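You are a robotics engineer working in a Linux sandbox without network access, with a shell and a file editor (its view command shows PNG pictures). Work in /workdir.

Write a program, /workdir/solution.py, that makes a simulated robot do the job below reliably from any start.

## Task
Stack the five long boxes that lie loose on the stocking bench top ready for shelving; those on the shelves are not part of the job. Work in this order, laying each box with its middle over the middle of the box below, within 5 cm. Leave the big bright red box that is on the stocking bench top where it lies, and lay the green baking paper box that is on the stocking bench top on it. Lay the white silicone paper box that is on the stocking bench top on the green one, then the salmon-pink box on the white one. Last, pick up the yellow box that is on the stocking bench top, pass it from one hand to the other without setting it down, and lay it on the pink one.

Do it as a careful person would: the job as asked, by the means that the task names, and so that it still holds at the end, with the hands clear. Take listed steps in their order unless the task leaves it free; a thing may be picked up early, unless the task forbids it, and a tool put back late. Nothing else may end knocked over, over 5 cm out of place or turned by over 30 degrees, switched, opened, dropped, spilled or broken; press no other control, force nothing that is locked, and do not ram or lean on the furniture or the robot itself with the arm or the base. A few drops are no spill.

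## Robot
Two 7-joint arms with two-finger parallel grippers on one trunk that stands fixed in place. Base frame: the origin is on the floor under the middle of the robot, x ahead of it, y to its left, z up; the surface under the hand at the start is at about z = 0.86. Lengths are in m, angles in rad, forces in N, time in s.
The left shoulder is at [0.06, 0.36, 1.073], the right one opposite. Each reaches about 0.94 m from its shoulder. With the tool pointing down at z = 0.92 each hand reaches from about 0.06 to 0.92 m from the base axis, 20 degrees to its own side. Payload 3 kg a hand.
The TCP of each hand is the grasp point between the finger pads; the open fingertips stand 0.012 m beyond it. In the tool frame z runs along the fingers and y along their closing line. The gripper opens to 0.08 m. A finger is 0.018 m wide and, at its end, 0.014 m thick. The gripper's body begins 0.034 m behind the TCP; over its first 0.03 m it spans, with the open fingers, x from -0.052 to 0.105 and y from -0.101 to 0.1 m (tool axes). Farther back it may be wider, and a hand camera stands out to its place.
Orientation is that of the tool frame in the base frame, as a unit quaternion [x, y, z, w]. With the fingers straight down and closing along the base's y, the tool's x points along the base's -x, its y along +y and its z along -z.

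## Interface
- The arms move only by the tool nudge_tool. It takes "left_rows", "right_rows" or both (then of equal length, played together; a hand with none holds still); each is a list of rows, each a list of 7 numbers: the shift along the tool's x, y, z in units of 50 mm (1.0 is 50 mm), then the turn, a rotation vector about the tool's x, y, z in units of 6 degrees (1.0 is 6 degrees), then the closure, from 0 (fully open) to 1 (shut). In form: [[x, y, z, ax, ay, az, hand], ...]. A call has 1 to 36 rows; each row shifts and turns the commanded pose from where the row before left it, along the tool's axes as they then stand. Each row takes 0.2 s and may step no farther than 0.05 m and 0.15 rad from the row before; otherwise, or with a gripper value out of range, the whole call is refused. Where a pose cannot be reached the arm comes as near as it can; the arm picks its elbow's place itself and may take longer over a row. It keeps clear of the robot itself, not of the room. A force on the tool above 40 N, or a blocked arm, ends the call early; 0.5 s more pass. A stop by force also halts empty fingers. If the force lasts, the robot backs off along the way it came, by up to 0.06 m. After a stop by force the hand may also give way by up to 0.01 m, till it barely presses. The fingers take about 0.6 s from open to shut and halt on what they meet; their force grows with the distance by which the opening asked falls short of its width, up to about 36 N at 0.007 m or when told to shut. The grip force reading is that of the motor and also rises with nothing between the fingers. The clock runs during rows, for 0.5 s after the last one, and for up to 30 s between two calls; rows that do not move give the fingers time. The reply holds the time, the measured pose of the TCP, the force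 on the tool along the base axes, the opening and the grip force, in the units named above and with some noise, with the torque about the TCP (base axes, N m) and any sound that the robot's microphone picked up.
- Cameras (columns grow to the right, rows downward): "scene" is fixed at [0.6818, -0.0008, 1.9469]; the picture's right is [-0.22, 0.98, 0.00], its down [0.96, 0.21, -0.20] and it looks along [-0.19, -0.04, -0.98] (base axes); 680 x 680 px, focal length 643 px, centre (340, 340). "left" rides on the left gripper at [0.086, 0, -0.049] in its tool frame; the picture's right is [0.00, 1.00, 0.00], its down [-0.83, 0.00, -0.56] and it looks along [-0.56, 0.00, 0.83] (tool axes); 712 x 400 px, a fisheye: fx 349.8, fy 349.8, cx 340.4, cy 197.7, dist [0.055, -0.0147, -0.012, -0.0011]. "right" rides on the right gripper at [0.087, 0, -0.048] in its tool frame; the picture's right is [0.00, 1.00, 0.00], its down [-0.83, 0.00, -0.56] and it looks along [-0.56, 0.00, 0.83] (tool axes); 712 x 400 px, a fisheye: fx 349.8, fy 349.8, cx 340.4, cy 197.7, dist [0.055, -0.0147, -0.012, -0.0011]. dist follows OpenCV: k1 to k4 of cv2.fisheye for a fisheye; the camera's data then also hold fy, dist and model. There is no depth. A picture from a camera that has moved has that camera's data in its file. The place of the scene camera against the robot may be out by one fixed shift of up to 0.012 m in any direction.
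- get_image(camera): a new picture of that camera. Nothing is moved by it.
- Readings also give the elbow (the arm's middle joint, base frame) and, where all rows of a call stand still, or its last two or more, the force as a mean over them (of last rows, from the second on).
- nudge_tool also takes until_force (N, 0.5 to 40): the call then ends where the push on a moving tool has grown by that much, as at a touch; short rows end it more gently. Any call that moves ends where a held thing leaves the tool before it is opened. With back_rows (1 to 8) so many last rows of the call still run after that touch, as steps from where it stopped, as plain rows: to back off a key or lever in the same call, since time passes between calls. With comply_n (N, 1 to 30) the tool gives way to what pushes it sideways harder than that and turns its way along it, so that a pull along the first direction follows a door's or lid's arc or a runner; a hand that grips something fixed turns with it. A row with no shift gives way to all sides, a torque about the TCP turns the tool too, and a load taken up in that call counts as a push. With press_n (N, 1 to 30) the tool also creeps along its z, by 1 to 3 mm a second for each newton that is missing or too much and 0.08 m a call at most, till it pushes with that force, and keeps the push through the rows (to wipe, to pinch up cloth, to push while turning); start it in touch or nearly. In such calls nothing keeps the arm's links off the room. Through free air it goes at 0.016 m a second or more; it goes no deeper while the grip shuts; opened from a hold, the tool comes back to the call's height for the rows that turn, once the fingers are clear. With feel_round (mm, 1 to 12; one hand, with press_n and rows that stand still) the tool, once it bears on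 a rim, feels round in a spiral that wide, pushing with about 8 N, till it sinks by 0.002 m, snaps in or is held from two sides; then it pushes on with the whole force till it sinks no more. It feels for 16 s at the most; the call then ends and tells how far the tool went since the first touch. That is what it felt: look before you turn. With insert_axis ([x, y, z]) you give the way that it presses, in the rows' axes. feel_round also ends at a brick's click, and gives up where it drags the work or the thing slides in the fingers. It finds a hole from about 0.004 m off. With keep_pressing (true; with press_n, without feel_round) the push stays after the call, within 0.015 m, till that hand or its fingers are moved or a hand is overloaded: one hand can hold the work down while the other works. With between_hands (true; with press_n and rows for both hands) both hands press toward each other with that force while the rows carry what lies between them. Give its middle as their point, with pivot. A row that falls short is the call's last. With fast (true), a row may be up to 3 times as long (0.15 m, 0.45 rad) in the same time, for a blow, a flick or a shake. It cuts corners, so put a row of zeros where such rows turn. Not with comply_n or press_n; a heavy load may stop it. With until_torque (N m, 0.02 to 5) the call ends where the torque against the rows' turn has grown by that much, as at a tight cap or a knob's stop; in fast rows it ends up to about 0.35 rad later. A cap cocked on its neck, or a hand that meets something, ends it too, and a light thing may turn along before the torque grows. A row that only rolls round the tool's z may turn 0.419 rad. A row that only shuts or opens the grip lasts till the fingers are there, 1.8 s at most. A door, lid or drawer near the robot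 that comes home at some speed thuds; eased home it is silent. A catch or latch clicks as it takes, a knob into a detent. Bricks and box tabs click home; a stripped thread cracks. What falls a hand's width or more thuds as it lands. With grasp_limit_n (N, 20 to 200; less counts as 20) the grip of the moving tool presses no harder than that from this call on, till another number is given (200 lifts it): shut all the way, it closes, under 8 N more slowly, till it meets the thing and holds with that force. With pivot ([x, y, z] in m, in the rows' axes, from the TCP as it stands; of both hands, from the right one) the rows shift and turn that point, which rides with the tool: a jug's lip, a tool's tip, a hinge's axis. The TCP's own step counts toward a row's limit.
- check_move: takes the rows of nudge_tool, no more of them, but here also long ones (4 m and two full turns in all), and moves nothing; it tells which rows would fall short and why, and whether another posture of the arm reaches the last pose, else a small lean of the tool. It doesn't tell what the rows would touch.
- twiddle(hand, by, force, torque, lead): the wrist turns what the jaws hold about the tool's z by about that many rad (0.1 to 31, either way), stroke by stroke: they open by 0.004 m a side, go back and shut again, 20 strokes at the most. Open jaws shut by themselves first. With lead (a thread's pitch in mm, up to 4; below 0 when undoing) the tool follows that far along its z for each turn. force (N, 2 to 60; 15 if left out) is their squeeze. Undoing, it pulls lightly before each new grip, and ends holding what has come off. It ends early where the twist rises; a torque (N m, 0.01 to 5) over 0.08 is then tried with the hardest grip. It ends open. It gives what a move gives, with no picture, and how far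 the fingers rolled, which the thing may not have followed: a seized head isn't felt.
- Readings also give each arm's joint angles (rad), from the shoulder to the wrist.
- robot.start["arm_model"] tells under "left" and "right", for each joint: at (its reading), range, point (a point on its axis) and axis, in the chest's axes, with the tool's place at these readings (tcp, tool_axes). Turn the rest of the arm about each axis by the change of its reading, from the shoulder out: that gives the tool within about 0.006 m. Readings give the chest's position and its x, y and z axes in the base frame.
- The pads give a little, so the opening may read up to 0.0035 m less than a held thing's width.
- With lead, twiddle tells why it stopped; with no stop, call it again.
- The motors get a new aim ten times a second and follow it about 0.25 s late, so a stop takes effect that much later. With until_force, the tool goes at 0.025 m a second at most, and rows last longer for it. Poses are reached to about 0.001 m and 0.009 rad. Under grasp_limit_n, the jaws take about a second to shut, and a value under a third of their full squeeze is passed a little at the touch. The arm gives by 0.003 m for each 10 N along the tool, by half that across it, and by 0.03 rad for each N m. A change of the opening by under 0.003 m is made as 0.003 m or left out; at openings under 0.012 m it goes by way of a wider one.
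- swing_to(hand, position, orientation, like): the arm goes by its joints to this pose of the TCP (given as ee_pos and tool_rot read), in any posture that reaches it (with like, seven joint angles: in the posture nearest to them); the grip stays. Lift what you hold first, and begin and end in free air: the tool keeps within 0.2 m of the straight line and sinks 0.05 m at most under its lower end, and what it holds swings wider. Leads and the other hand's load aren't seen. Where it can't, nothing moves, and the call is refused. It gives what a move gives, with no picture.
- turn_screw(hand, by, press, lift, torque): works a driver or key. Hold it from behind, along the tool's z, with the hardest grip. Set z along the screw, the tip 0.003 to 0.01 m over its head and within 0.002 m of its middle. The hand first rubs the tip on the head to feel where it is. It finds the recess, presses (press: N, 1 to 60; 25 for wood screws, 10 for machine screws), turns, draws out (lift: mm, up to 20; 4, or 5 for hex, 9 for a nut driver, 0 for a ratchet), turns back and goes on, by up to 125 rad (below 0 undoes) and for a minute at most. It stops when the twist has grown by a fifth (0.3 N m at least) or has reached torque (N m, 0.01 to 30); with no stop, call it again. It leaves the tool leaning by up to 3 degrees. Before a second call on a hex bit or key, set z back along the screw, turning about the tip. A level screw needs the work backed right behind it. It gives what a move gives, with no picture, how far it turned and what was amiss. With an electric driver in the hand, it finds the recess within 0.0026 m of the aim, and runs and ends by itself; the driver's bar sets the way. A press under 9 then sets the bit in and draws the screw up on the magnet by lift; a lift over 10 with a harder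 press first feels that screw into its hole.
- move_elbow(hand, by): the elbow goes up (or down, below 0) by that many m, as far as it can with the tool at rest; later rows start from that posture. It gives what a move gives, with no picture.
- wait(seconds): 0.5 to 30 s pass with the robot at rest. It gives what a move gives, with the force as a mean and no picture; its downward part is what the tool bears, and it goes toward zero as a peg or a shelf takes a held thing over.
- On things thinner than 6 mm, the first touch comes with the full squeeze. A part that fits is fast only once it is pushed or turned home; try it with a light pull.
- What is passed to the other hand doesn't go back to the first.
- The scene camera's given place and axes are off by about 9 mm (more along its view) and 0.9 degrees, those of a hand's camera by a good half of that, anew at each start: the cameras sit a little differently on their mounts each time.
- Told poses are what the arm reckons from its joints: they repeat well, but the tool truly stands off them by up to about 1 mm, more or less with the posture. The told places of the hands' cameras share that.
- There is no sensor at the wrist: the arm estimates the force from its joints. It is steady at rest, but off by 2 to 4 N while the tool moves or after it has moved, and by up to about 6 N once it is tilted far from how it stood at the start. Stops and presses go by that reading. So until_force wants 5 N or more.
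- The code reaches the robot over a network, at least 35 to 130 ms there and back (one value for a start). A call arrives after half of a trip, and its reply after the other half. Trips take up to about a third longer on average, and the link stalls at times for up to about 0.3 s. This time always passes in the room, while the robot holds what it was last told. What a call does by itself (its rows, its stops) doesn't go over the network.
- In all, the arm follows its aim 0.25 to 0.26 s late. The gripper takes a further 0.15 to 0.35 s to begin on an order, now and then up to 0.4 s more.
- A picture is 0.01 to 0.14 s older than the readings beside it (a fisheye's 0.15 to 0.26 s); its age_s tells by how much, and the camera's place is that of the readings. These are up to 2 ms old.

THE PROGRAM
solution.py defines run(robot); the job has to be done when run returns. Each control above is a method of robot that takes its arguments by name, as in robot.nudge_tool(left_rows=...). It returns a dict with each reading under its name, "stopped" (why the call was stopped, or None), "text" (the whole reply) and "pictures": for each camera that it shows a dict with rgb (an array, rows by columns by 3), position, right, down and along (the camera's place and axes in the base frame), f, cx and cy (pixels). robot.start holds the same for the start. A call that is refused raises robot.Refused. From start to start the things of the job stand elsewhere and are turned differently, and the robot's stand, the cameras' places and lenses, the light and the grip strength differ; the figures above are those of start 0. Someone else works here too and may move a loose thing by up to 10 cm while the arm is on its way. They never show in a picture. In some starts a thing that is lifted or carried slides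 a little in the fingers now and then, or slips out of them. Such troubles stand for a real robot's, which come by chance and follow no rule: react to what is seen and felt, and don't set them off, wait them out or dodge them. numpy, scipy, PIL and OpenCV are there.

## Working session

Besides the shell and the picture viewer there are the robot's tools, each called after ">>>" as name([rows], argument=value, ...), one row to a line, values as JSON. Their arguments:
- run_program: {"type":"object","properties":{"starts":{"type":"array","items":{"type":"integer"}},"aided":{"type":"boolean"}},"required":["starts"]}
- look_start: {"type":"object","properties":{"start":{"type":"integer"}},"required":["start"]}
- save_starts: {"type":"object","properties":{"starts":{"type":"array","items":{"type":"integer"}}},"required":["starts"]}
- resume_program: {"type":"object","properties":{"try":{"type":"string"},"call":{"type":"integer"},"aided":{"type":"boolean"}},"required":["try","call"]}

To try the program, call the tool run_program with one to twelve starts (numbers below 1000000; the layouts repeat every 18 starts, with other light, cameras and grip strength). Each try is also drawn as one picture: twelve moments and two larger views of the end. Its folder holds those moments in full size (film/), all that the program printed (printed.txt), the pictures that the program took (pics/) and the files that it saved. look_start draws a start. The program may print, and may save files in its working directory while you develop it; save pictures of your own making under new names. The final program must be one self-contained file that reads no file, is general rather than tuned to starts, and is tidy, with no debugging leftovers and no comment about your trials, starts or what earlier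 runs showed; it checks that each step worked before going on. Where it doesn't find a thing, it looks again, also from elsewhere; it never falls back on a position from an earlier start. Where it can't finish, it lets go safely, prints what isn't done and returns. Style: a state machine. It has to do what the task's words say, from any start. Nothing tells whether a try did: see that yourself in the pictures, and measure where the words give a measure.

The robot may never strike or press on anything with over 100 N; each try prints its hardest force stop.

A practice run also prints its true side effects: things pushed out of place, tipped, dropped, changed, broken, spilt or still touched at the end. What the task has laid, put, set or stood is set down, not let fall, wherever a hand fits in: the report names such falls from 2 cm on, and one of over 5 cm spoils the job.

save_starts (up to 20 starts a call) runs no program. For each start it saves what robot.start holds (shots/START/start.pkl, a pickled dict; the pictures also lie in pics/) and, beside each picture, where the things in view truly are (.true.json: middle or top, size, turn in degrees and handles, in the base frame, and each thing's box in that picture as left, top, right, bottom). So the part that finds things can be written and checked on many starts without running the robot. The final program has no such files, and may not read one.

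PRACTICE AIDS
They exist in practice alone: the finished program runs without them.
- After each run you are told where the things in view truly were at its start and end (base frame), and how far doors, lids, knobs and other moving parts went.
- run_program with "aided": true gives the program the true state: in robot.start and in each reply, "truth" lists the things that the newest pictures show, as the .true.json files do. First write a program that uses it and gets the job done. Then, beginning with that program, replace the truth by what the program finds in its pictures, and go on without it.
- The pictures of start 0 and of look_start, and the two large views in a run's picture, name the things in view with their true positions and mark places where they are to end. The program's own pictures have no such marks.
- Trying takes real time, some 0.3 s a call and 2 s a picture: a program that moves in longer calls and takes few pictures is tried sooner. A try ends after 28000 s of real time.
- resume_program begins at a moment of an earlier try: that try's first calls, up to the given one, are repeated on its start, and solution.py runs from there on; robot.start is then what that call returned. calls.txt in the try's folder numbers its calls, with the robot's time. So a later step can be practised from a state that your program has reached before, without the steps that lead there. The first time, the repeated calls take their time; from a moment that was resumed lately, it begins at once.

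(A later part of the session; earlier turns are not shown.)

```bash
                    + 2 * ramp(min(other.beside(place.underside()).min() for other in obstacles), 0.10, 0))
            options.append((cost, place))
        for _, place in sorted(options, key=lambda option: option[0]):
            right = taker_grip(grip).tool(place)
            tools = (("left", grip.tool(place)), ("right", right), ("right", right.moved([0, -0.08, 0.1])))
            if clearance(place.underside(), obstacles) > 0.03 and all(
                    self.pose_cost(hand, tool, FULL_OPENING, obstacles, 0.025) < np.inf for hand, tool in tools):
                return place
        return None

    def hand_over(self, box, goal, obstacles):
        """The best errand that takes the box to the goal through both hands, or None."""
        place = self.meeting_place(box, goal, obstacles)
        errands = []
        for hand, grip in product(HANDS, grips(box.name, giving=True) if place else ()):
            meeting = place if grip.way == HANDS[hand] else place.reversed()
            cost = grip.cost + self.pose_cost(hand, grip.tool(box), grip.opening, obstacles)
            swing = pose_numbers(hand, grip.tool(box))[3] - pose_numbers(hand, grip.tool(meeting))[3]
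            end_cost, end = self.best_end(other_hand(hand), taker_grip(grip), meeting, goal, obstacles)
            errands.append(Errand(box.name, hand, grip, end, cost + 0.4 * abs(swing) + end_cost, meeting=meeting))
        return min((errand for errand in errands if errand.cost < np.inf), key=lambda errand: errand.cost, default=None)

    def can_take(self, box, obstacles):
        return not any(box.bears(other) for other in obstacles) and any(
            self.pose_cost(hand, grip.tool(box), grip.opening, obstacles) < np.inf
            for hand, grip in product(HANDS, grips(box.name)))

    def free_spots(self, box, obstacles, stack):
        """Places on the bare bench for the box, clear of the stack at its full height; the best first."""
        tower = Box.flat("red", stack.centre, stack.yaw, BENCH_Z + 0.25)
        places = grid(np.arange(0.36, 0.88, 0.02), np.arange(-0.7, 0.5, 0.02), [BENCH_Z])
        spots = []
        for yaw in np.arange(0, 180, 15) * DEG:
            shape = Box.flat(box.name, (0, 0), yaw)
            feet = places[:, None] + shape.underside() * [1, 1, 0]
            jaws = places[:, None] + grid([-0.03, 0.03], np.linspace(-0.1, 0.1, 5), [0]) @ shape.axes.T
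            room = self.bench.room(feet).min(1)
            gap = np.min([other.beside(feet).min(1) for other in obstacles], axis=0)
            head_room = tower.beside(jaws).min(1)
            costs = (np.linalg.norm(places[:, :2] - box.centre[:2], axis=1)
                     + 0.5 * np.linalg.norm(places[:, :2] - stack.centre[:2], axis=1)
                     + 0.15 * abs(wrap(yaw - box.yaw, np.pi)) + 0.1 * abs(wrap(yaw - stack.yaw, np.pi))
                     + 0.15 * (ramp(room, 0.05, 0.015) + ramp(gap, 0.08, 0.035) + ramp(head_room, 0.05, 0.015)
                               + ramp(self.bench.inland(places), 0.12, 0.04)))
            good = (room > 0.015) & (gap > 0.035) & (head_room > 0.015)
            spots += [(cost, place, yaw) for cost, place in zip(costs[good], places[good])]
        spots.sort(key=lambda spot: spot[0])
        return (Box.flat(box.name, place, yaw) for _, place, yaw in spots)

    def set_aside(self, box, boxes, to_pass):
        """An errand that lays the box where it is in no one's way and can be stacked from, or None."""
        obstacles = apart_from(boxes, box.name)
        pile = [boxes["red"]]
        for name in ORDER[1:ORDER.index(box.name) + 1]:
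            pile.append(pile[-1].carrying(name))
        goal = pile.pop()
        middle = grips(box.name)[:2]

        def suits(hand, spot, around):
            return min(self.pose_cost(hand, grip.tool(spot), grip.opening, around) for grip in middle) < 1.0

        takers = [hand for hand in HANDS if self.carry(box, box, obstacles, [hand])]
        layers = [hand for hand in HANDS if self.carry(goal, goal, pile, [hand])]
        pickers = [other_hand(hand) for hand in layers] if to_pass and box.name == ORDER[-1] else layers
        for spot in self.free_spots(box, obstacles, boxes["red"]) if takers and pickers else ():
            if (any(suits(hand, spot, obstacles) for hand in takers)
                    and any(suits(hand, spot, obstacles + pile) for hand in pickers)):
                errand = self.carry(box, spot, obstacles, takers)
                if errand:
                    return errand
        return None

    def next_errand(self, boxes, to_pass):
        """The next box onto the stack; or first, whatever has to be moved for that. None if stuck."""
        stack = stack_of(boxes)
        box = boxes[ORDER[len(stack)]]
        goal = stack[-1].carrying(box.name)
        obstacles = apart_from(boxes, box.name)
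        loose = [other for other in obstacles if other not in stack]
        on_top = [other for other in loose if any(below.bears(other) for below in (box, *stack))]
        if on_top:
            return self.set_aside(max(on_top, key=lambda other: other.top), boxes, to_pass)
        for other in loose:
            later = apart_from({**boxes, box.name: goal}, other.name)
            if not self.can_take(other, later) and self.can_take(other, apart_from(boxes, other.name)):
                errand = self.set_aside(other, boxes, to_pass)
                if errand:
                    return errand
        errand = (self.hand_over if to_pass and box.name == ORDER[-1] else self.carry)(box, goal, obstacles)
        if errand:
            return replace(errand, stacking=True)
        if self.can_take(box, obstacles):
            return self.set_aside(box, boxes, to_pass)
        for other in loose:
            if self.can_take(box, apart_from(boxes, box.name, other.name)):
                return self.set_aside(other, boxes, to_pass)
        return self.set_aside(stack[-1], boxes, to_pass) if len(stack) > 1 else None

    def route(self, hand, start, goal, obstacles, held=None):
        """Poses from start to goal: straight as seen from above, and as high as it takes."""
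        ends = np.array([pose_numbers(hand, start), pose_numbers(hand, goal)])
        length = np.linalg.norm(ends[1, :2] - ends[0, :2]) + 0.2 * abs(ends[1, 3] - ends[0, 3])
        numbers = np.linspace(*ends, int(length / 0.012) + 2)
        if held is not None:
            numbers[:, 2] = BENCH_Z
        side_gap, top_gap = (0.025, 0.025) if held is not None else (0.04, 0.04)
        marks = np.linspace(0, length, len(numbers))
        for _ in range(2):
            poses = [within_reach(hand, numbers_pose(row)) for row in numbers]
            needed = []
            for pose in poses:
                points = hand_points(hand, pose, FULL_OPENING)
                if held is not None:
                    points = np.vstack([points, (pose @ held).underside()])
                lifts = [0.0, CARRY_FOOT - points[:, 2].min(), *(CLUTTER_TOP - points[self.bench.cluttered(points), 2])]
                for box in obstacles:
                    lifts.extend(top_gap - box.above(points[box.beside(points) < side_gap]))
                needed.append(pose.centre[2] + max(lifts))
            numbers[:, 2] = np.max(needed - 3 * np.abs(marks[:, None] - marks), axis=1)
        return [within_reach(hand, numbers_pose(row)) for row in numbers] + [goal]

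    def side_step(self, hand, held, start, goal, obstacles):
        """Where the held box waits beside the stack, so that it is over the stack's edge only briefly."""
        options = []
        for side in (-0.16, -0.13, 0.13, 0.16):
            place = goal.shifted([0, side, 0, 0, 0, 0]).moved(0.025 * UP)
            tool = place @ held.inverse()
            beneath = [box for box in obstacles if box.foot < BENCH_Z + 0.03]
            cost = (np.linalg.norm(place.centre[:2] - start.centre[:2]) - 2 * abs(side)
                    + 0.5 * (goal.local(start.centre)[1] * side < -0.008)
                    + 0.6 * ramp(self.bench.inland(place.centre), 0.06, 0.0)
                    + 0.3 * ramp(min(box.beside(place.underside()).min() for box in beneath), 0.02, 0)
                    + 0.6 * self.bench.cluttered(place.underside()).any()
                    + 5 * max(0.0, 0.02 - reach_left(hand, tool)))
            options.append((cost, within_reach(hand, tool, 0.015)))
        return min(options, key=lambda option: option[0])[1]
E
cat > src/e_job.py <<'E'


# ---------------------------------------------------------------- the job

MAX_SETBACKS = 14
MAX_STEPS = 250
CARRY_STEP = 0.035   # m in a row, with a box in the hand
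SIGHT_HEIGHT = 0.15  # of the TCP over the grasp, for a look at a box
LOOKOUTS = {"right": ((0.50, -0.50), (0.70, -0.55), (0.50, -0.80), (0.60, -0.20)),
            "left": ((0.50, 0.50), (0.68, 0.50), (0.50, 0.75), (0.60, 0.20))}


class State(Enum):
    SURVEY = auto()   # look over the whole bench
    PLAN = auto()     # choose the next errand
    SIGHT = auto()    # look at the box from close by
    GRASP = auto()    # take it and lift it
    PASS = auto()     # pass it to the other hand
    AIM = auto()      # bring it beside the stack and look at both
    LAY = auto()      # set it down and let go
    VERIFY = auto()   # see that it lies as it should
    RECOVER = auto()  # get the hands free after a setback
    DONE = auto()
    GIVE_UP = auto()


class Job:
    """The state machine. Each state's method does its step, checks it and names the next state."""

    def __init__(self, robot):
        self.arms = Arms(robot)
        self.first_views = [self.arms.view(hand, robot.start) for hand in HANDS]
        self.planner = None
        self.boxes = {}       # where the boxes lie, but for a held one
        self.errand = None
        self.hand = None      # the hand at work
        self.held = None      # the box in that hand, in the tool's axes
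        self.dropped = None   # the name of a box that was last known to be in a hand
        self.passed = False   # whether the last box has gone from hand to hand
        self.confirmed = False  # whether nothing was touched since the last survey
        self.setbacks = 0

    def run(self):
        steps = {State.SURVEY: self.survey, State.PLAN: self.plan, State.SIGHT: self.sight,
                 State.GRASP: self.grasp, State.PASS: self.pass_over, State.AIM: self.aim,
                 State.LAY: self.lay, State.VERIFY: self.verify, State.RECOVER: self.recover}
        state = State.SURVEY
        for _ in range(MAX_STEPS):
            try:
                state = steps[state]()
            except Setback as setback:
                print(f"Setback in {state.name.lower()}: {setback}")
                self.setbacks += 1
                state = State.RECOVER if self.setbacks < MAX_SETBACKS else State.GIVE_UP
            if state in (State.DONE, State.GIVE_UP):
                break
        if state is State.DONE:
            print("The five boxes are stacked.")
        else:
            self.give_up()

    # ---- moving

    def travel(self, hand, goal):
        """Take a hand, and the box in it if there is one, to a pose by a clear way."""
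        held = self.held if hand == self.hand else None
        start = self.arms.aims[hand]
        if self.planner:
            poses = self.planner.route(hand, start, goal, self.boxes.values(), held)
        else:
            poses = [start.moved(max(0.0, goal.centre[2] - 0.1 - start.centre[2]) * UP), goal]
        self.arms.move(hand, poses, CARRY_STEP if held else 0.045)
        if held:
            self.check_hold()

    def park(self, *hands):
        for hand in hands:
            if not self.arms.tool(hand).near(parking(hand), 0.02, 5 * DEG):
                self.travel(hand, parking(hand))

    def check_hold(self):
        if not self.arms.holds(self.hand, self.held.name):
            raise Setback(f"the {self.held.name} box is no longer in the fingers")

    def held_box(self):
        return self.arms.tool(self.hand) @ self.held

    def withdraw(self, hand, opening=FULL_OPENING, outward=0.0):
        """Open the fingers and lift them clear of the box between them."""
        self.arms.set_opening(hand, opening)
        tool = self.arms.aims[hand]
        self.arms.move(hand, [within_reach(hand, tool.moved(0.05 * UP + outward * tool.axes[:, 0]), 0.003)], 0.02)

    # ---- seeing

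    def in_the_way(self, name):
        """The boxes that may hide this one."""
        held = [self.held_box()] if self.held and self.held.name != name else []
        return apart_from(self.boxes, name) + held

    def is_covered(self, box):
        return any(box.bears(other) and abs(wrap(box.yaw - other.yaw, np.pi)) < 20 * DEG
                   for other in self.boxes.values())

    def settled(self, found):
        """The fit, made again lying flat if the box is as good as level on the bench or on another."""
        box, others = found.box, self.in_the_way(found.box.name)
        floors = [BENCH_Z] + [other.top for other in others if other.beside(box.centre) < 0.005]
        floor = min(floors, key=lambda level: abs(level - box.foot))
        if abs(floor - box.foot) > 0.016 or box.slope > 3 * DEG:
            return found
        views = [outline.view for outline in found.outlines]
        return fit(Box.flat(box.name, box.centre, box.yaw, floor), views, LYING, others)

    def find_again(self, view, box, radius=0.13):
        """The fit of a box at or near its known place and at the same height, or None."""
        others = self.in_the_way(box.name)
        if box.slope > 3 * DEG:
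            found = fit(box, [view], ANYHOW, others)
            return found if found.support > 0.7 and found.sides > 30 else None
        found, merit = find(view, box, radius, 45 * DEG, LYING, others)
        return found if merit > 0.15 and found.support > 0.65 else None

    def find_anywhere(self, view, name):
        guess = Box.flat(name, (0.6, -0.08), 0.0)
        found, merit = find(view, guess, 0.7, 90 * DEG, LEVEL, self.in_the_way(name))
        return self.settled(found) if merit > 0.2 else None

    def find_close_up(self, view, box):
        """The fit of a box under the hand's camera, also if it lies aslant or higher than thought."""
        found = self.find_again(view, box)
        if found and found.support > 0.85:
            return found
        options = [found] if found else []
        for rise in (0.0, 0.03, 0.06, -0.03):
            if box.foot + rise > BENCH_Z - 0.01:
                guess = Box.flat(box.name, box.centre, box.yaw, box.foot + rise)
                free, merit = find(view, guess, 0.13, 45 * DEG, ANYHOW, self.in_the_way(box.name))
                if merit > 0.15 and free.box.foot > BENCH_Z - 0.016:
                    options.append(self.settled(free))
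        best = max(options, key=lambda option: option.support, default=None)
        return best if best and best.support > 0.65 else None

    def notice_moves(self, view, skip=None):
        """Follow the boxes that the view shows to have been moved. Returns their names."""
        moved = []
        for name, box in list(self.boxes.items()):
            if name == skip or self.is_covered(box):
                continue
            found = self.find_again(view, box)
            if found and not found.box.near(box, 0.015, 3 * DEG) and found.ends >= 4 and found.support > 0.8:
                self.relocate(found.box)
                moved.append(name)
        return moved

    def relocate(self, box):
        """Note a box's new place; the boxes that it covered are taken to have gone with it."""
        before = self.boxes[box.name]
        beneath = [other for other in self.boxes.values() if other.bears(before) and self.is_covered(other)]
        for other in beneath:
            self.boxes[other.name] = box @ before.inverse() @ other
        self.boxes[box.name] = box

    def sense_hold(self, scene=None):
        """See how the box sits in the fingers: its depth and tip from the hand, its shift from the scene."""
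        tool, guess = self.arms.tool(self.hand), self.held_box()
        box = guess
        close = fit_held(guess, tool.centre, self.arms.look(self.hand))
        if close.support > 0.6 and close.sides >= 12:
            box = self.between_fingers(close.box, guess.local(close.box.centre)[0])
        if scene:
            others = self.in_the_way(box.name)
            (match, score), = search(scene, box, 0.13, 0.0, others)
            if score > 0.1 and abs(box.local(match.centre)[1]) < 0.02:
                slid = box.shifted([box.local(match.centre)[0], 0, 0, 0, 0, 0])
                far = fit(slid, [scene], LYING * [1, 0.2, 0, 0, 0, 0.2], others)
                if far.ends >= 4 and far.support > 0.6:
                    box = self.between_fingers(far.box)
        self.held = tool.inverse() @ box

    def between_fingers(self, box, shift_back=0.0):
        """The box put square and midway between the fingers of the hand at work."""
        tool = self.arms.tool(self.hand)
        held = tool.inverse() @ box.shifted([-shift_back, 0, 0, 0, 0, 0])
        across = np.array([0.0, np.sign(held.axes[1, 1]), 0.0])
        along = held.axes[:, 0] * [1, 0, 1] / np.linalg.norm(held.axes[::2, 0])
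        axes = np.column_stack([along, across, np.cross(along, across)])
        return tool @ replace(held, centre=held.centre * [1, 0, 1], axes=axes)

    def calibrate(self, scene):
        """Fit the three cameras' errors and the boxes' places to each other, from several views."""
        outlines = []
        for view in (scene, *self.first_views, *map(self.arms.look, HANDS)):
            seen = dict(self.boxes)
            for _ in range(2):
                fits = []
                for name, box in seen.items():
                    found, merit = find(view, box, 0.06, 4 * DEG, LEVEL, apart_from(seen, name))
                    if merit > 0.15 and found.support > 0.6:
                        seen[name] = found.box
                        fits.append(found)
            outlines += [found.outlines[0] for found in fits]
        if outlines:
            flat = {name: Box.flat(name, box.centre, box.yaw) for name, box in self.boxes.items()}
            self.boxes, _ = adjust(flat, outlines, 2 * LYING, list(self.arms.cameras.values()))

    def recount_stack(self, scene):
        """Find the top of the stack. The boxes under it are kept; those that are not there are forgotten."""
        pile = stack_of(self.boxes) if "red" in self.boxes else []
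        candidates = pile + [pile[-1].carrying(self.dropped)] if pile and self.dropped else pile
        self.boxes = {}
        for level in range(len(candidates) - 1, 0, -1):
            guess = candidates[level]
            found, merit = find(scene, guess, 0.2, 90 * DEG, LEVEL)
            if merit > 0.2 and abs(found.box.foot - guess.foot) < 0.02:
                self.boxes = {box.name: box for box in candidates[:level + 1]}
                top = fit(Box.flat(guess.name, found.box.centre, found.box.yaw, guess.foot), [scene], LYING).box
                if guess.name == self.dropped or self.find_again(scene, candidates[level - 1], 0.01):
                    self.boxes[top.name] = top
                elif not top.near(guess, 0.015, 3 * DEG):
                    self.relocate(top)
                return

    # ---- the states

    def survey(self):
        self.park(*HANDS)
        scene = self.arms.look("scene")
        self.recount_stack(scene)
        self.dropped = None
        for name in ("red", "green", "yellow", "pink", "white"):
            found = None if name in self.boxes else self.find_anywhere(scene, name)
            if found:
                self.boxes[name] = found.box
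        if not self.planner and self.boxes:
            self.calibrate(scene)
            self.planner = Planner(Bench(scene, self.boxes.values()))
        for hand, places in LOOKOUTS.items():
            for xy in places:
                missing = [name for name in ORDER if name not in self.boxes]
                if missing:
                    self.travel(hand, within_reach(hand, upright_tool([*xy, 1.2], parking(hand).yaw)))
                    view = self.arms.look(hand)
                    for found in filter(None, (self.find_anywhere(view, name) for name in missing)):
                        self.boxes[found.box.name] = found.box
            self.park(hand)
        self.confirmed = True
        return State.PLAN

    def plan(self):
        if "red" not in self.boxes or not self.planner:
            raise Setback("the red box is not to be seen")
        height = len(stack_of(self.boxes))
        if height == len(ORDER):
            return State.DONE if self.confirmed else State.SURVEY
        if ORDER[height] not in self.boxes:
            raise Setback(f"the {ORDER[height]} box is not to be seen")
        self.errand = self.planner.next_errand(self.boxes, not self.passed)
        if not self.errand:
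            raise Setback(f"there is no way to take the {ORDER[height]} box")
        self.hand = self.errand.hand
        return State.SIGHT

    def sight(self):
        hand, box = self.hand, self.boxes[self.errand.name]
        self.park(other_hand(hand))
        above = self.errand.grip.shut().tool(Box.flat(box.name, box.centre, box.yaw, box.foot)).moved(SIGHT_HEIGHT * UP)
        for back in (0.0, -0.08, 0.15):
            self.travel(hand, within_reach(hand, above.shifted([back, 0, 0, 0, 0, 0])))
            view = self.arms.look(hand)
            found = self.find_close_up(view, box)
            if found and found.ends >= 4:
                self.boxes[box.name] = found.box
                moved = self.notice_moves(view, box.name) or not found.box.near(box, 0.01, 2.5 * DEG)
                return State.PLAN if moved else State.GRASP
        raise Setback(f"the {box.name} box is not where it was")

    def grasp(self):
        hand, grip, box = self.hand, self.errand.grip, self.boxes[self.errand.name]
        if abs(self.arms.opening(hand) - grip.opening) > 0.004:
            self.arms.set_opening(hand, grip.opening)
        self.arms.move(hand, [within_reach(hand, grip.tool(box).moved((grip.depth + 0.03) * UP), 0.003)], 0.03)
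        found = self.find_close_up(self.arms.look(hand), box)
        if not found or not found.box.near(box, 0.012, 2.5 * DEG):
            self.boxes[box.name] = found.box if found else box
            return State.PLAN
        self.confirmed = False
        tool = grip.tool(box)
        for _ in range(2):
            if not self.arms.feel(hand, tool, 9, 0.005):
                break
        if not self.arms.tool(hand).near(tool, 0.005, 3 * DEG):
            self.planner.failed.append(tool)
            raise Setback(f"the hand met something on its way down to the {box.name} box")
        self.arms.set_opening(hand, 0.0)
        if not self.arms.holds(hand, box.name):
            raise Setback(f"the fingers did not shut on the {box.name} box")
        expected = grip.shut().tool(box).inverse() @ self.boxes.pop(box.name)
        self.held, self.dropped = expected, box.name
        self.arms.move(hand, [within_reach(hand, tool.moved(0.03 * UP), 0.003)], 0.012)
        self.check_hold()
        scene = self.arms.look("scene")
        self.sense_hold(scene)
        self.notice_moves(scene)
        if not self.held.near(expected, 0.03, 6 * DEG):
            self.arms.feel(hand, tool, 6, 0.005)
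            self.let_go(self.held_box())
            raise Setback(f"the {box.name} box sat badly in the fingers")
        return State.PASS if self.errand.meeting else State.AIM if self.errand.stacking else State.LAY

    def pass_over(self):
        giver, taker, name = self.hand, other_hand(self.hand), self.errand.name
        self.travel(giver, self.errand.meeting @ self.held.inverse())
        self.sense_hold()
        if self.held_box().slope > 2 * DEG:
            self.arms.move(giver, [self.errand.meeting @ self.held.inverse()], 0.015)
        grip = taker_grip(self.errand.grip)
        self.arms.set_opening(taker, grip.opening)
        outward = HANDS[taker] * np.array([0.0, 1.0, 0.0])
        self.travel(taker, grip.tool(self.held_box()).moved(0.1 * UP + 0.08 * outward))
        self.check_hold()
        found = fit(self.held_box(), [self.arms.look(taker)], HELD, reaches=(0.02, 0.01, 0.005, 0.003))
        if found.support < 0.6:
            raise Setback(f"the {taker} hand does not see the {name} box in the {giver} one")
        self.held = self.arms.tool(giver).inverse() @ self.between_fingers(found.box)
        box = self.held_box()
        giver_offset = self.errand.grip.way * box.local(self.arms.tool(giver).centre)[0]
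        grip = replace(grip, offset=GIVER_OFFSET + TAKER_OFFSET - giver_offset)
        if grip.offset > TAKER_OFFSET + 0.016:
            raise Setback(f"the {name} box has slid too far to be passed")
        tool = grip.tool(box)
        self.arms.move(taker, [tool.moved(0.045 * UP + 0.03 * outward), tool.moved(0.045 * UP + 0.008 * outward)], 0.025)
        self.check_hold()
        for _ in range(2):
            if not self.arms.feel(taker, tool, 8, 0.005):
                break
        if not self.arms.tool(taker).near(tool, 0.005, 3 * DEG):
            raise Setback(f"the {taker} hand met something on its way to the {name} box")
        self.arms.set_opening(taker, 0.0)
        if not self.arms.holds(taker, name):
            raise Setback(f"the {taker} hand did not get hold of the {name} box")
        self.hand, self.held = taker, self.arms.tool(taker).inverse() @ box
        self.held = self.arms.tool(taker).inverse() @ self.between_fingers(box)
        self.withdraw(giver, outward=0.02)
        self.check_hold()
        self.passed = True
        self.park(giver)
        self.check_hold()
        self.sense_hold()
        return State.AIM

    def aim(self):
        errand = self.errand
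        below = ORDER[ORDER.index(errand.name) - 1]
        for _ in range(3):
            goal = self.boxes[below].carrying(errand.name)
            errand.goal = goal if abs(wrap(goal.yaw - errand.goal.yaw)) < 90 * DEG else goal.reversed()
            self.travel(self.hand, self.planner.side_step(self.hand, self.held, self.held_box(), errand.goal,
                                                          list(self.boxes.values())))
            scene = self.arms.look("scene")
            self.sense_hold(scene)
            if below not in self.notice_moves(scene):
                return State.LAY
        raise Setback("the stack does not stay in its place")

    def lay(self):
        hand, goal = self.hand, self.errand.goal
        self.travel(hand, (goal @ self.held.inverse()).moved(0.025 * UP))
        self.sense_hold()
        tool = goal @ self.held.inverse()
        self.arms.move(hand, [tool.moved(0.012 * UP)], 0.012)
        for _ in range(3):
            self.check_hold()
            touched = self.arms.feel(hand, tool.moved(-0.012 * UP), 6, 0.003)
            height = self.arms.tool(hand).centre[2] - tool.centre[2]
            if not touched or height < 0.005:
                break
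        self.check_hold()
        if not touched or height > 0.02:
            raise Setback(f"the {goal.name} box did not come to rest where it should")
        if self.errand.stacking and ORDER[ORDER.index(goal.name) - 1] in self.notice_moves(self.arms.look("scene")):
            self.arms.move(hand, [tool.moved(0.025 * UP)], 0.012)
            return State.AIM
        self.let_go(goal)
        return State.VERIFY

    def let_go(self, box):
        self.boxes[box.name] = box
        self.held = self.dropped = None
        self.withdraw(self.hand, self.errand.grip.opening if not self.errand.stacking else FULL_OPENING)

    def verify(self):
        hand, box = self.hand, self.boxes[self.errand.name]
        yaw = self.arms.tool(hand).yaw
        self.travel(hand, within_reach(hand, upright_tool(box.centre + (box.half[2] + 0.13) * UP, yaw)))
        found = self.find_close_up(self.arms.look(hand), box)
        if not found or abs(found.box.foot - box.foot) > 0.012:
            raise Setback(f"the {box.name} box does not lie where it was laid")
        self.boxes[box.name] = found.box
        return State.PLAN

    def recover(self):
        if self.held and not self.arms.holds(self.hand, self.held.name):
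            self.held = None
        for hand in HANDS:
            if not (self.held and hand == self.hand) and self.arms.tool(hand).centre[2] < parking(hand).centre[2] - 0.01:
                self.withdraw(hand, outward=0.02 if self.held else 0.0)
        if not self.held:
            return State.SURVEY
        self.park(other_hand(self.hand))
        obstacles = list(self.boxes.values())
        for spot in self.planner.free_spots(self.held_box(), obstacles, self.boxes["red"]):
            for goal in sorted((spot, spot.reversed()), key=lambda end: abs(wrap(end.yaw - self.held_box().yaw))):
                if self.planner.pose_cost(self.hand, goal @ self.held.inverse(), FULL_OPENING, obstacles) < 1.5:
                    self.errand = replace(self.errand, goal=goal, stacking=False, meeting=None)
                    return State.LAY
        return State.GIVE_UP

    def give_up(self):
        """Set down what is held, clear the hands and say what is left to do."""
        try:
            if self.recover() is State.LAY:
                self.lay()
            elif self.held:
                self.arms.feel(self.hand, self.arms.tool(self.hand).moved((BENCH_Z - 0.01 - self.held_box().foot) * UP), 6, 0.005)
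                self.let_go(self.held_box())
            self.park(*HANDS)
        except Setback as setback:
            print(f"Setback in clearing the hands: {setback}")
        height = len(stack_of(self.boxes)) if "red" in self.boxes else 1
        print("Not done. Not seen to be stacked:", ", ".join(ORDER[height:]) or "the last look at the stack failed")


def run(robot):
    Job(robot).run()
E
cat > src/z_dev.py <<'E'


# ---- development wrapper
import builtins, pickle, time as _time, traceback
_LOG = open('log.txt', 'w')
_N = {'red':'zip bag box','green':'baking paper box','white':'silicone paper box','pink':'kitchen foil box','yellow':'cling film box'}
def log(*a): builtins.print(*a, file=_LOG, flush=True)
_J = []
def print(*a):
    log('!!', *a); builtins.print(f"[{_J[0].arms.readings['t']:.0f}s]", *[str(x)[:130] for x in a])
class _Spy:
    def __init__(s, robot):
        s._r = robot; s.start = robot.start; s.Refused = robot.Refused; s.calls = []; s.truth = {}; s.note('start', {}, robot.start)
    def note(s, k, kw, r):
        s.calls.append((k, kw, {a: b for a, b in r.items() if a != 'pictures'}))
        for t in r.get('truth') or []:
            for n, m in _N.items():
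                if t['name'] == m:
                    o = s.truth.get(n); j = _J[0] if _J else None
                    if o and np.linalg.norm(np.subtract(o['centre'], t['centre'])) > 0.004 and j and n in j.boxes and np.linalg.norm(j.boxes[n].centre - t['centre']) > 0.008:
                        log(f"   MOVED {n} call {len(s.calls)-1} t {r.get('t')} {o['centre']} {o['yaw']} -> {t['centre']} {t['yaw']} tilt {t['tilt']} L {r.get('left_ee_pos')} R {r.get('right_ee_pos')}")
                    s.truth[n] = t
        if r.get('stopped'):
            h = 'left' if 'left_rows' in kw else 'right'
            log(f"   stop call {len(s.calls)-1} {r['stopped'][:90]} at {r[h+'_ee_pos']} F {r[h+'_contact_force']}")
    def __getattr__(s, k):
        def f(**kw):
            r = getattr(s._r, k)(**kw); s.note(k, kw, r); return r
        return f
def _err(spy, b):
    t = spy.truth.get(b.name)
    s = f"{b.name[0]}({b.centre[0]:.3f},{b.centre[1]:.3f},{b.centre[2]:.3f},{b.yaw/DEG:.0f},{b.slope/DEG:.1f})"
    if t:
        e = (b.centre - t['centre']) @ b.axes * 1000
        s += f"e[{e[0]:.0f},{e[1]:.0f},{e[2]:.0f},{wrap(b.yaw/DEG-t['yaw'],180):.1f},t{t['tilt']}]"
    return s
def run(robot):
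    spy = _Spy(robot); job = Job(spy); _J.append(job)
    def wrap_state(n):
        f = getattr(job, n)
        def g(*a):
            c = _time.process_time(); r = f(*a); e = job.errand
            s = f"{n:9s} t{job.arms.readings['t']:.0f} call{len(spy.calls)-1} cpu{_time.process_time()-c:.1f} "
            if n == 'survey': s += ' '.join(_err(spy, b) for b in job.boxes.values()) + ' cam ' + str({k: np.round(c.error*[1e3,1e3,1e3,57,57,57],1).tolist() for k, c in job.arms.cameras.items()})
            elif n == 'plan' and r is State.SIGHT: s += f"{e.name} {e.hand} {'stack' if e.stacking else 'aside'} c{e.cost:.1f} grip{np.round([e.grip.way,e.grip.offset,e.grip.depth,e.grip.opening,e.grip.tilt/DEG,e.grip.lean/DEG],3).tolist()} goal {np.round(e.goal.centre,3)} {e.goal.yaw/DEG:.0f} meet {e.meeting and np.round(e.meeting.centre,2)}"
            elif job.held: s += 'held ' + _err(spy, job.held_box()) + f" F{job.arms.readings[job.hand+'_grasp_force']} q{job.arms.readings[job.hand+'_joint angles']}"
            elif e and e.name in job.boxes: s += _err(spy, job.boxes[e.name])
            log(s); return r
        setattr(job, n, g)
    for n in 'survey plan sight grasp pass_over aim lay verify recover'.split(): wrap_state(n)
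    try: job.run()
    except Exception: log(traceback.format_exc()); raise
    finally: pickle.dump(spy.calls, open('calls.pkl', 'wb'))
E
cat > dev/build.sh <<'E'
#!/bin/bash
cd /workdir; cat src/[a-e]_*.py > dev/clean.py
if [ "$1" = clean ]; then cp dev/clean.py solution.py; else cat dev/clean.py src/z_dev.py > solution.py; fi
python3 -m py_compile solution.py && wc -l solution.py
E
chmod +x dev/build.sh; dev/build.sh
cat > dev/t_plan.py <<'E'
import sys,time; sys.path.insert(0,'dev')
from data import *; from mont import mont
exec(open('dev/clean.py').read())
def tbox(n,t): return Box.flat(n,t['centre'],t['yaw']*DEG,t['foot_top_z'][0])
class R:
    def __init__(s,st): s.start=st
class FakeBench:
    def __init__(s,p): s.x,s.y=p
    def inland(s,P): return np.maximum(0,np.minimum(P[...,0]-(s.x-0.33),P[...,1]-(s.y-0.85)))
    def room(s,P): return np.minimum(s.inland(P),np.maximum(0,np.minimum(s.x+0.15-P[...,0],s.y+0.15-P[...,1])))
    def cluttered(s,P): return P[...,0]>s.x+0.14
if __name__=='__main__':
  for s in range(18):
    st,th=load(s); boxes={n:tbox(n,t) for n,t in th.items()}; pl=Planner(FakeBench(boxes['pink'].centre[:2])); out=''; t0=time.time()
    for i in range(9):
        if len(stack_of(boxes))==5: break
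        e=pl.next_errand(boxes,True)
        if not e: out+=' STUCK'; break
        g=e.grip; out+=f" {e.name[0]}{e.hand[0].upper()}"+('' if e.stacking else f">({e.goal.centre[0]:.2f},{e.goal.centre[1]:.2f},{e.goal.yaw/DEG:.0f})")+(f"@({e.meeting.centre[0]:.2f},{e.meeting.centre[1]:.2f})" if e.meeting else f"[{g.offset},{g.depth},{g.opening:.3f},{g.tilt/DEG:.0f},{g.lean/DEG:.0f}]" if g.cost>0.01 else '')+f"c{e.cost:.1f}"
        boxes[e.name]=e.goal
    print(s,out,f'{time.time()-t0:.1f}s')
E
python3 dev/t_plan.py
```

```text
1464 solution.py
0  wR>(0.82,-0.36,-90)[0.038,0.015,0.080,0,0]c5.9 gRc0.1 wRc1.1 pL>(0.64,0.16,-105)c0.3 pRc0.7 yL@(0.56,0.16)c2.9 1.0s
1  gR[0,0.023,0.080,0,5]c0.7 wRc0.6 pL>(0.74,0.04,-90)c0.2 pR[0,0.023,0.080,0,5]c0.6 yL@(0.50,0.08)c3.7 0.5s
2  gR[0,0.023,0.080,0,-5]c2.9 wRc1.4 pL[0.02,0.023,0.080,0,0]c1.4 yR@(0.50,0.24)c3.5 0.4s
3  wR>(0.82,-0.44,-90)[0,0.015,0.080,0,-5]c2.8 gRc0.3 wRc1.0 pL>(0.50,-0.18,-90)c0.0 pRc0.0 yL@(0.53,0.00)c2.9 1.1s
4  gRc0.4 wRc2.2 pRc0.5 yL@(0.50,0.00)c2.8 0.1s
5  gR[0,0.023,0.080,0,-5]c0.9 wRc0.6 pRc0.4 yL@(0.53,0.16)c3.2 0.1s
6  gRc0.0 wRc0.8 pR[0,0.023,0.080,0,11]c1.7 yL@(0.56,0.16)c2.8 0.1s
7  wR>(0.72,-0.38,90)[0,0.023,0.080,0,11]c2.8 gR[0,0.023,0.080,0,5]c0.6 wRc0.9 pRc0.2 yL@(0.38,0.00)c3.7 0.8s
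8  gLc0.2 wR[0,0.023,0.080,0,-5]c2.0 pLc0.9 yL@(0.56,0.24)c3.1 0.1s
9  gR[0,0.023,0.080,0,-11]c1.0 wRc0.4 pR[0,0.023,0.080,0,11]c1.7 yL@(0.56,0.16)c2.8 0.1s
10  gL[0,0.023,0.080,0,5]c0.8 wRc0.5 pLc0.0 yR@(0.56,0.32)c3.2 0.1s
11  gRc0.1 wRc0.7 pLc0.0 yR@(0.47,0.36)c2.9 0.2s
12  gR[0,0.023,0.080,0,-5]c0.9 wRc1.0 pRc0.0 yL@(0.47,0.16)c3.2 0.1s
13  gR[0,0.023,0.080,0,5]c0.9 wRc0.8 pL[0.038,0.023,0.080,0,0]c1.5 yL@(0.56,0.32)c2.8 0.2s
14  gRc0.1 wR[0,0.023,0.080,0,5]c1.7 pL>(0.56,0.00,-90)c0.7 pRc0.3 yL@(0.59,0.08)c2.8 0.4s
15  wR>(0.56,0.06,90)[0,0.015,0.080,0,11]c2.8 gRc0.1 wR[0,0.015,0.080,0,0]c1.1 pR[0,0.023,0.080,0,11]c1.3 yL@(0.50,0.00)c2.8 0.7s
16  gR[0,0.023,0.080,0,11]c1.1 wR[-0.02,0.023,0.080,0,0]c1.4 pLc0.1 yL@(0.47,0.32)c3.1 0.2s
17  gRc0.3 wRc1.8 pR[0.02,0.023,0.080,0,11]c2.7 yL@(0.44,0.16)c3.0 0.2s
```

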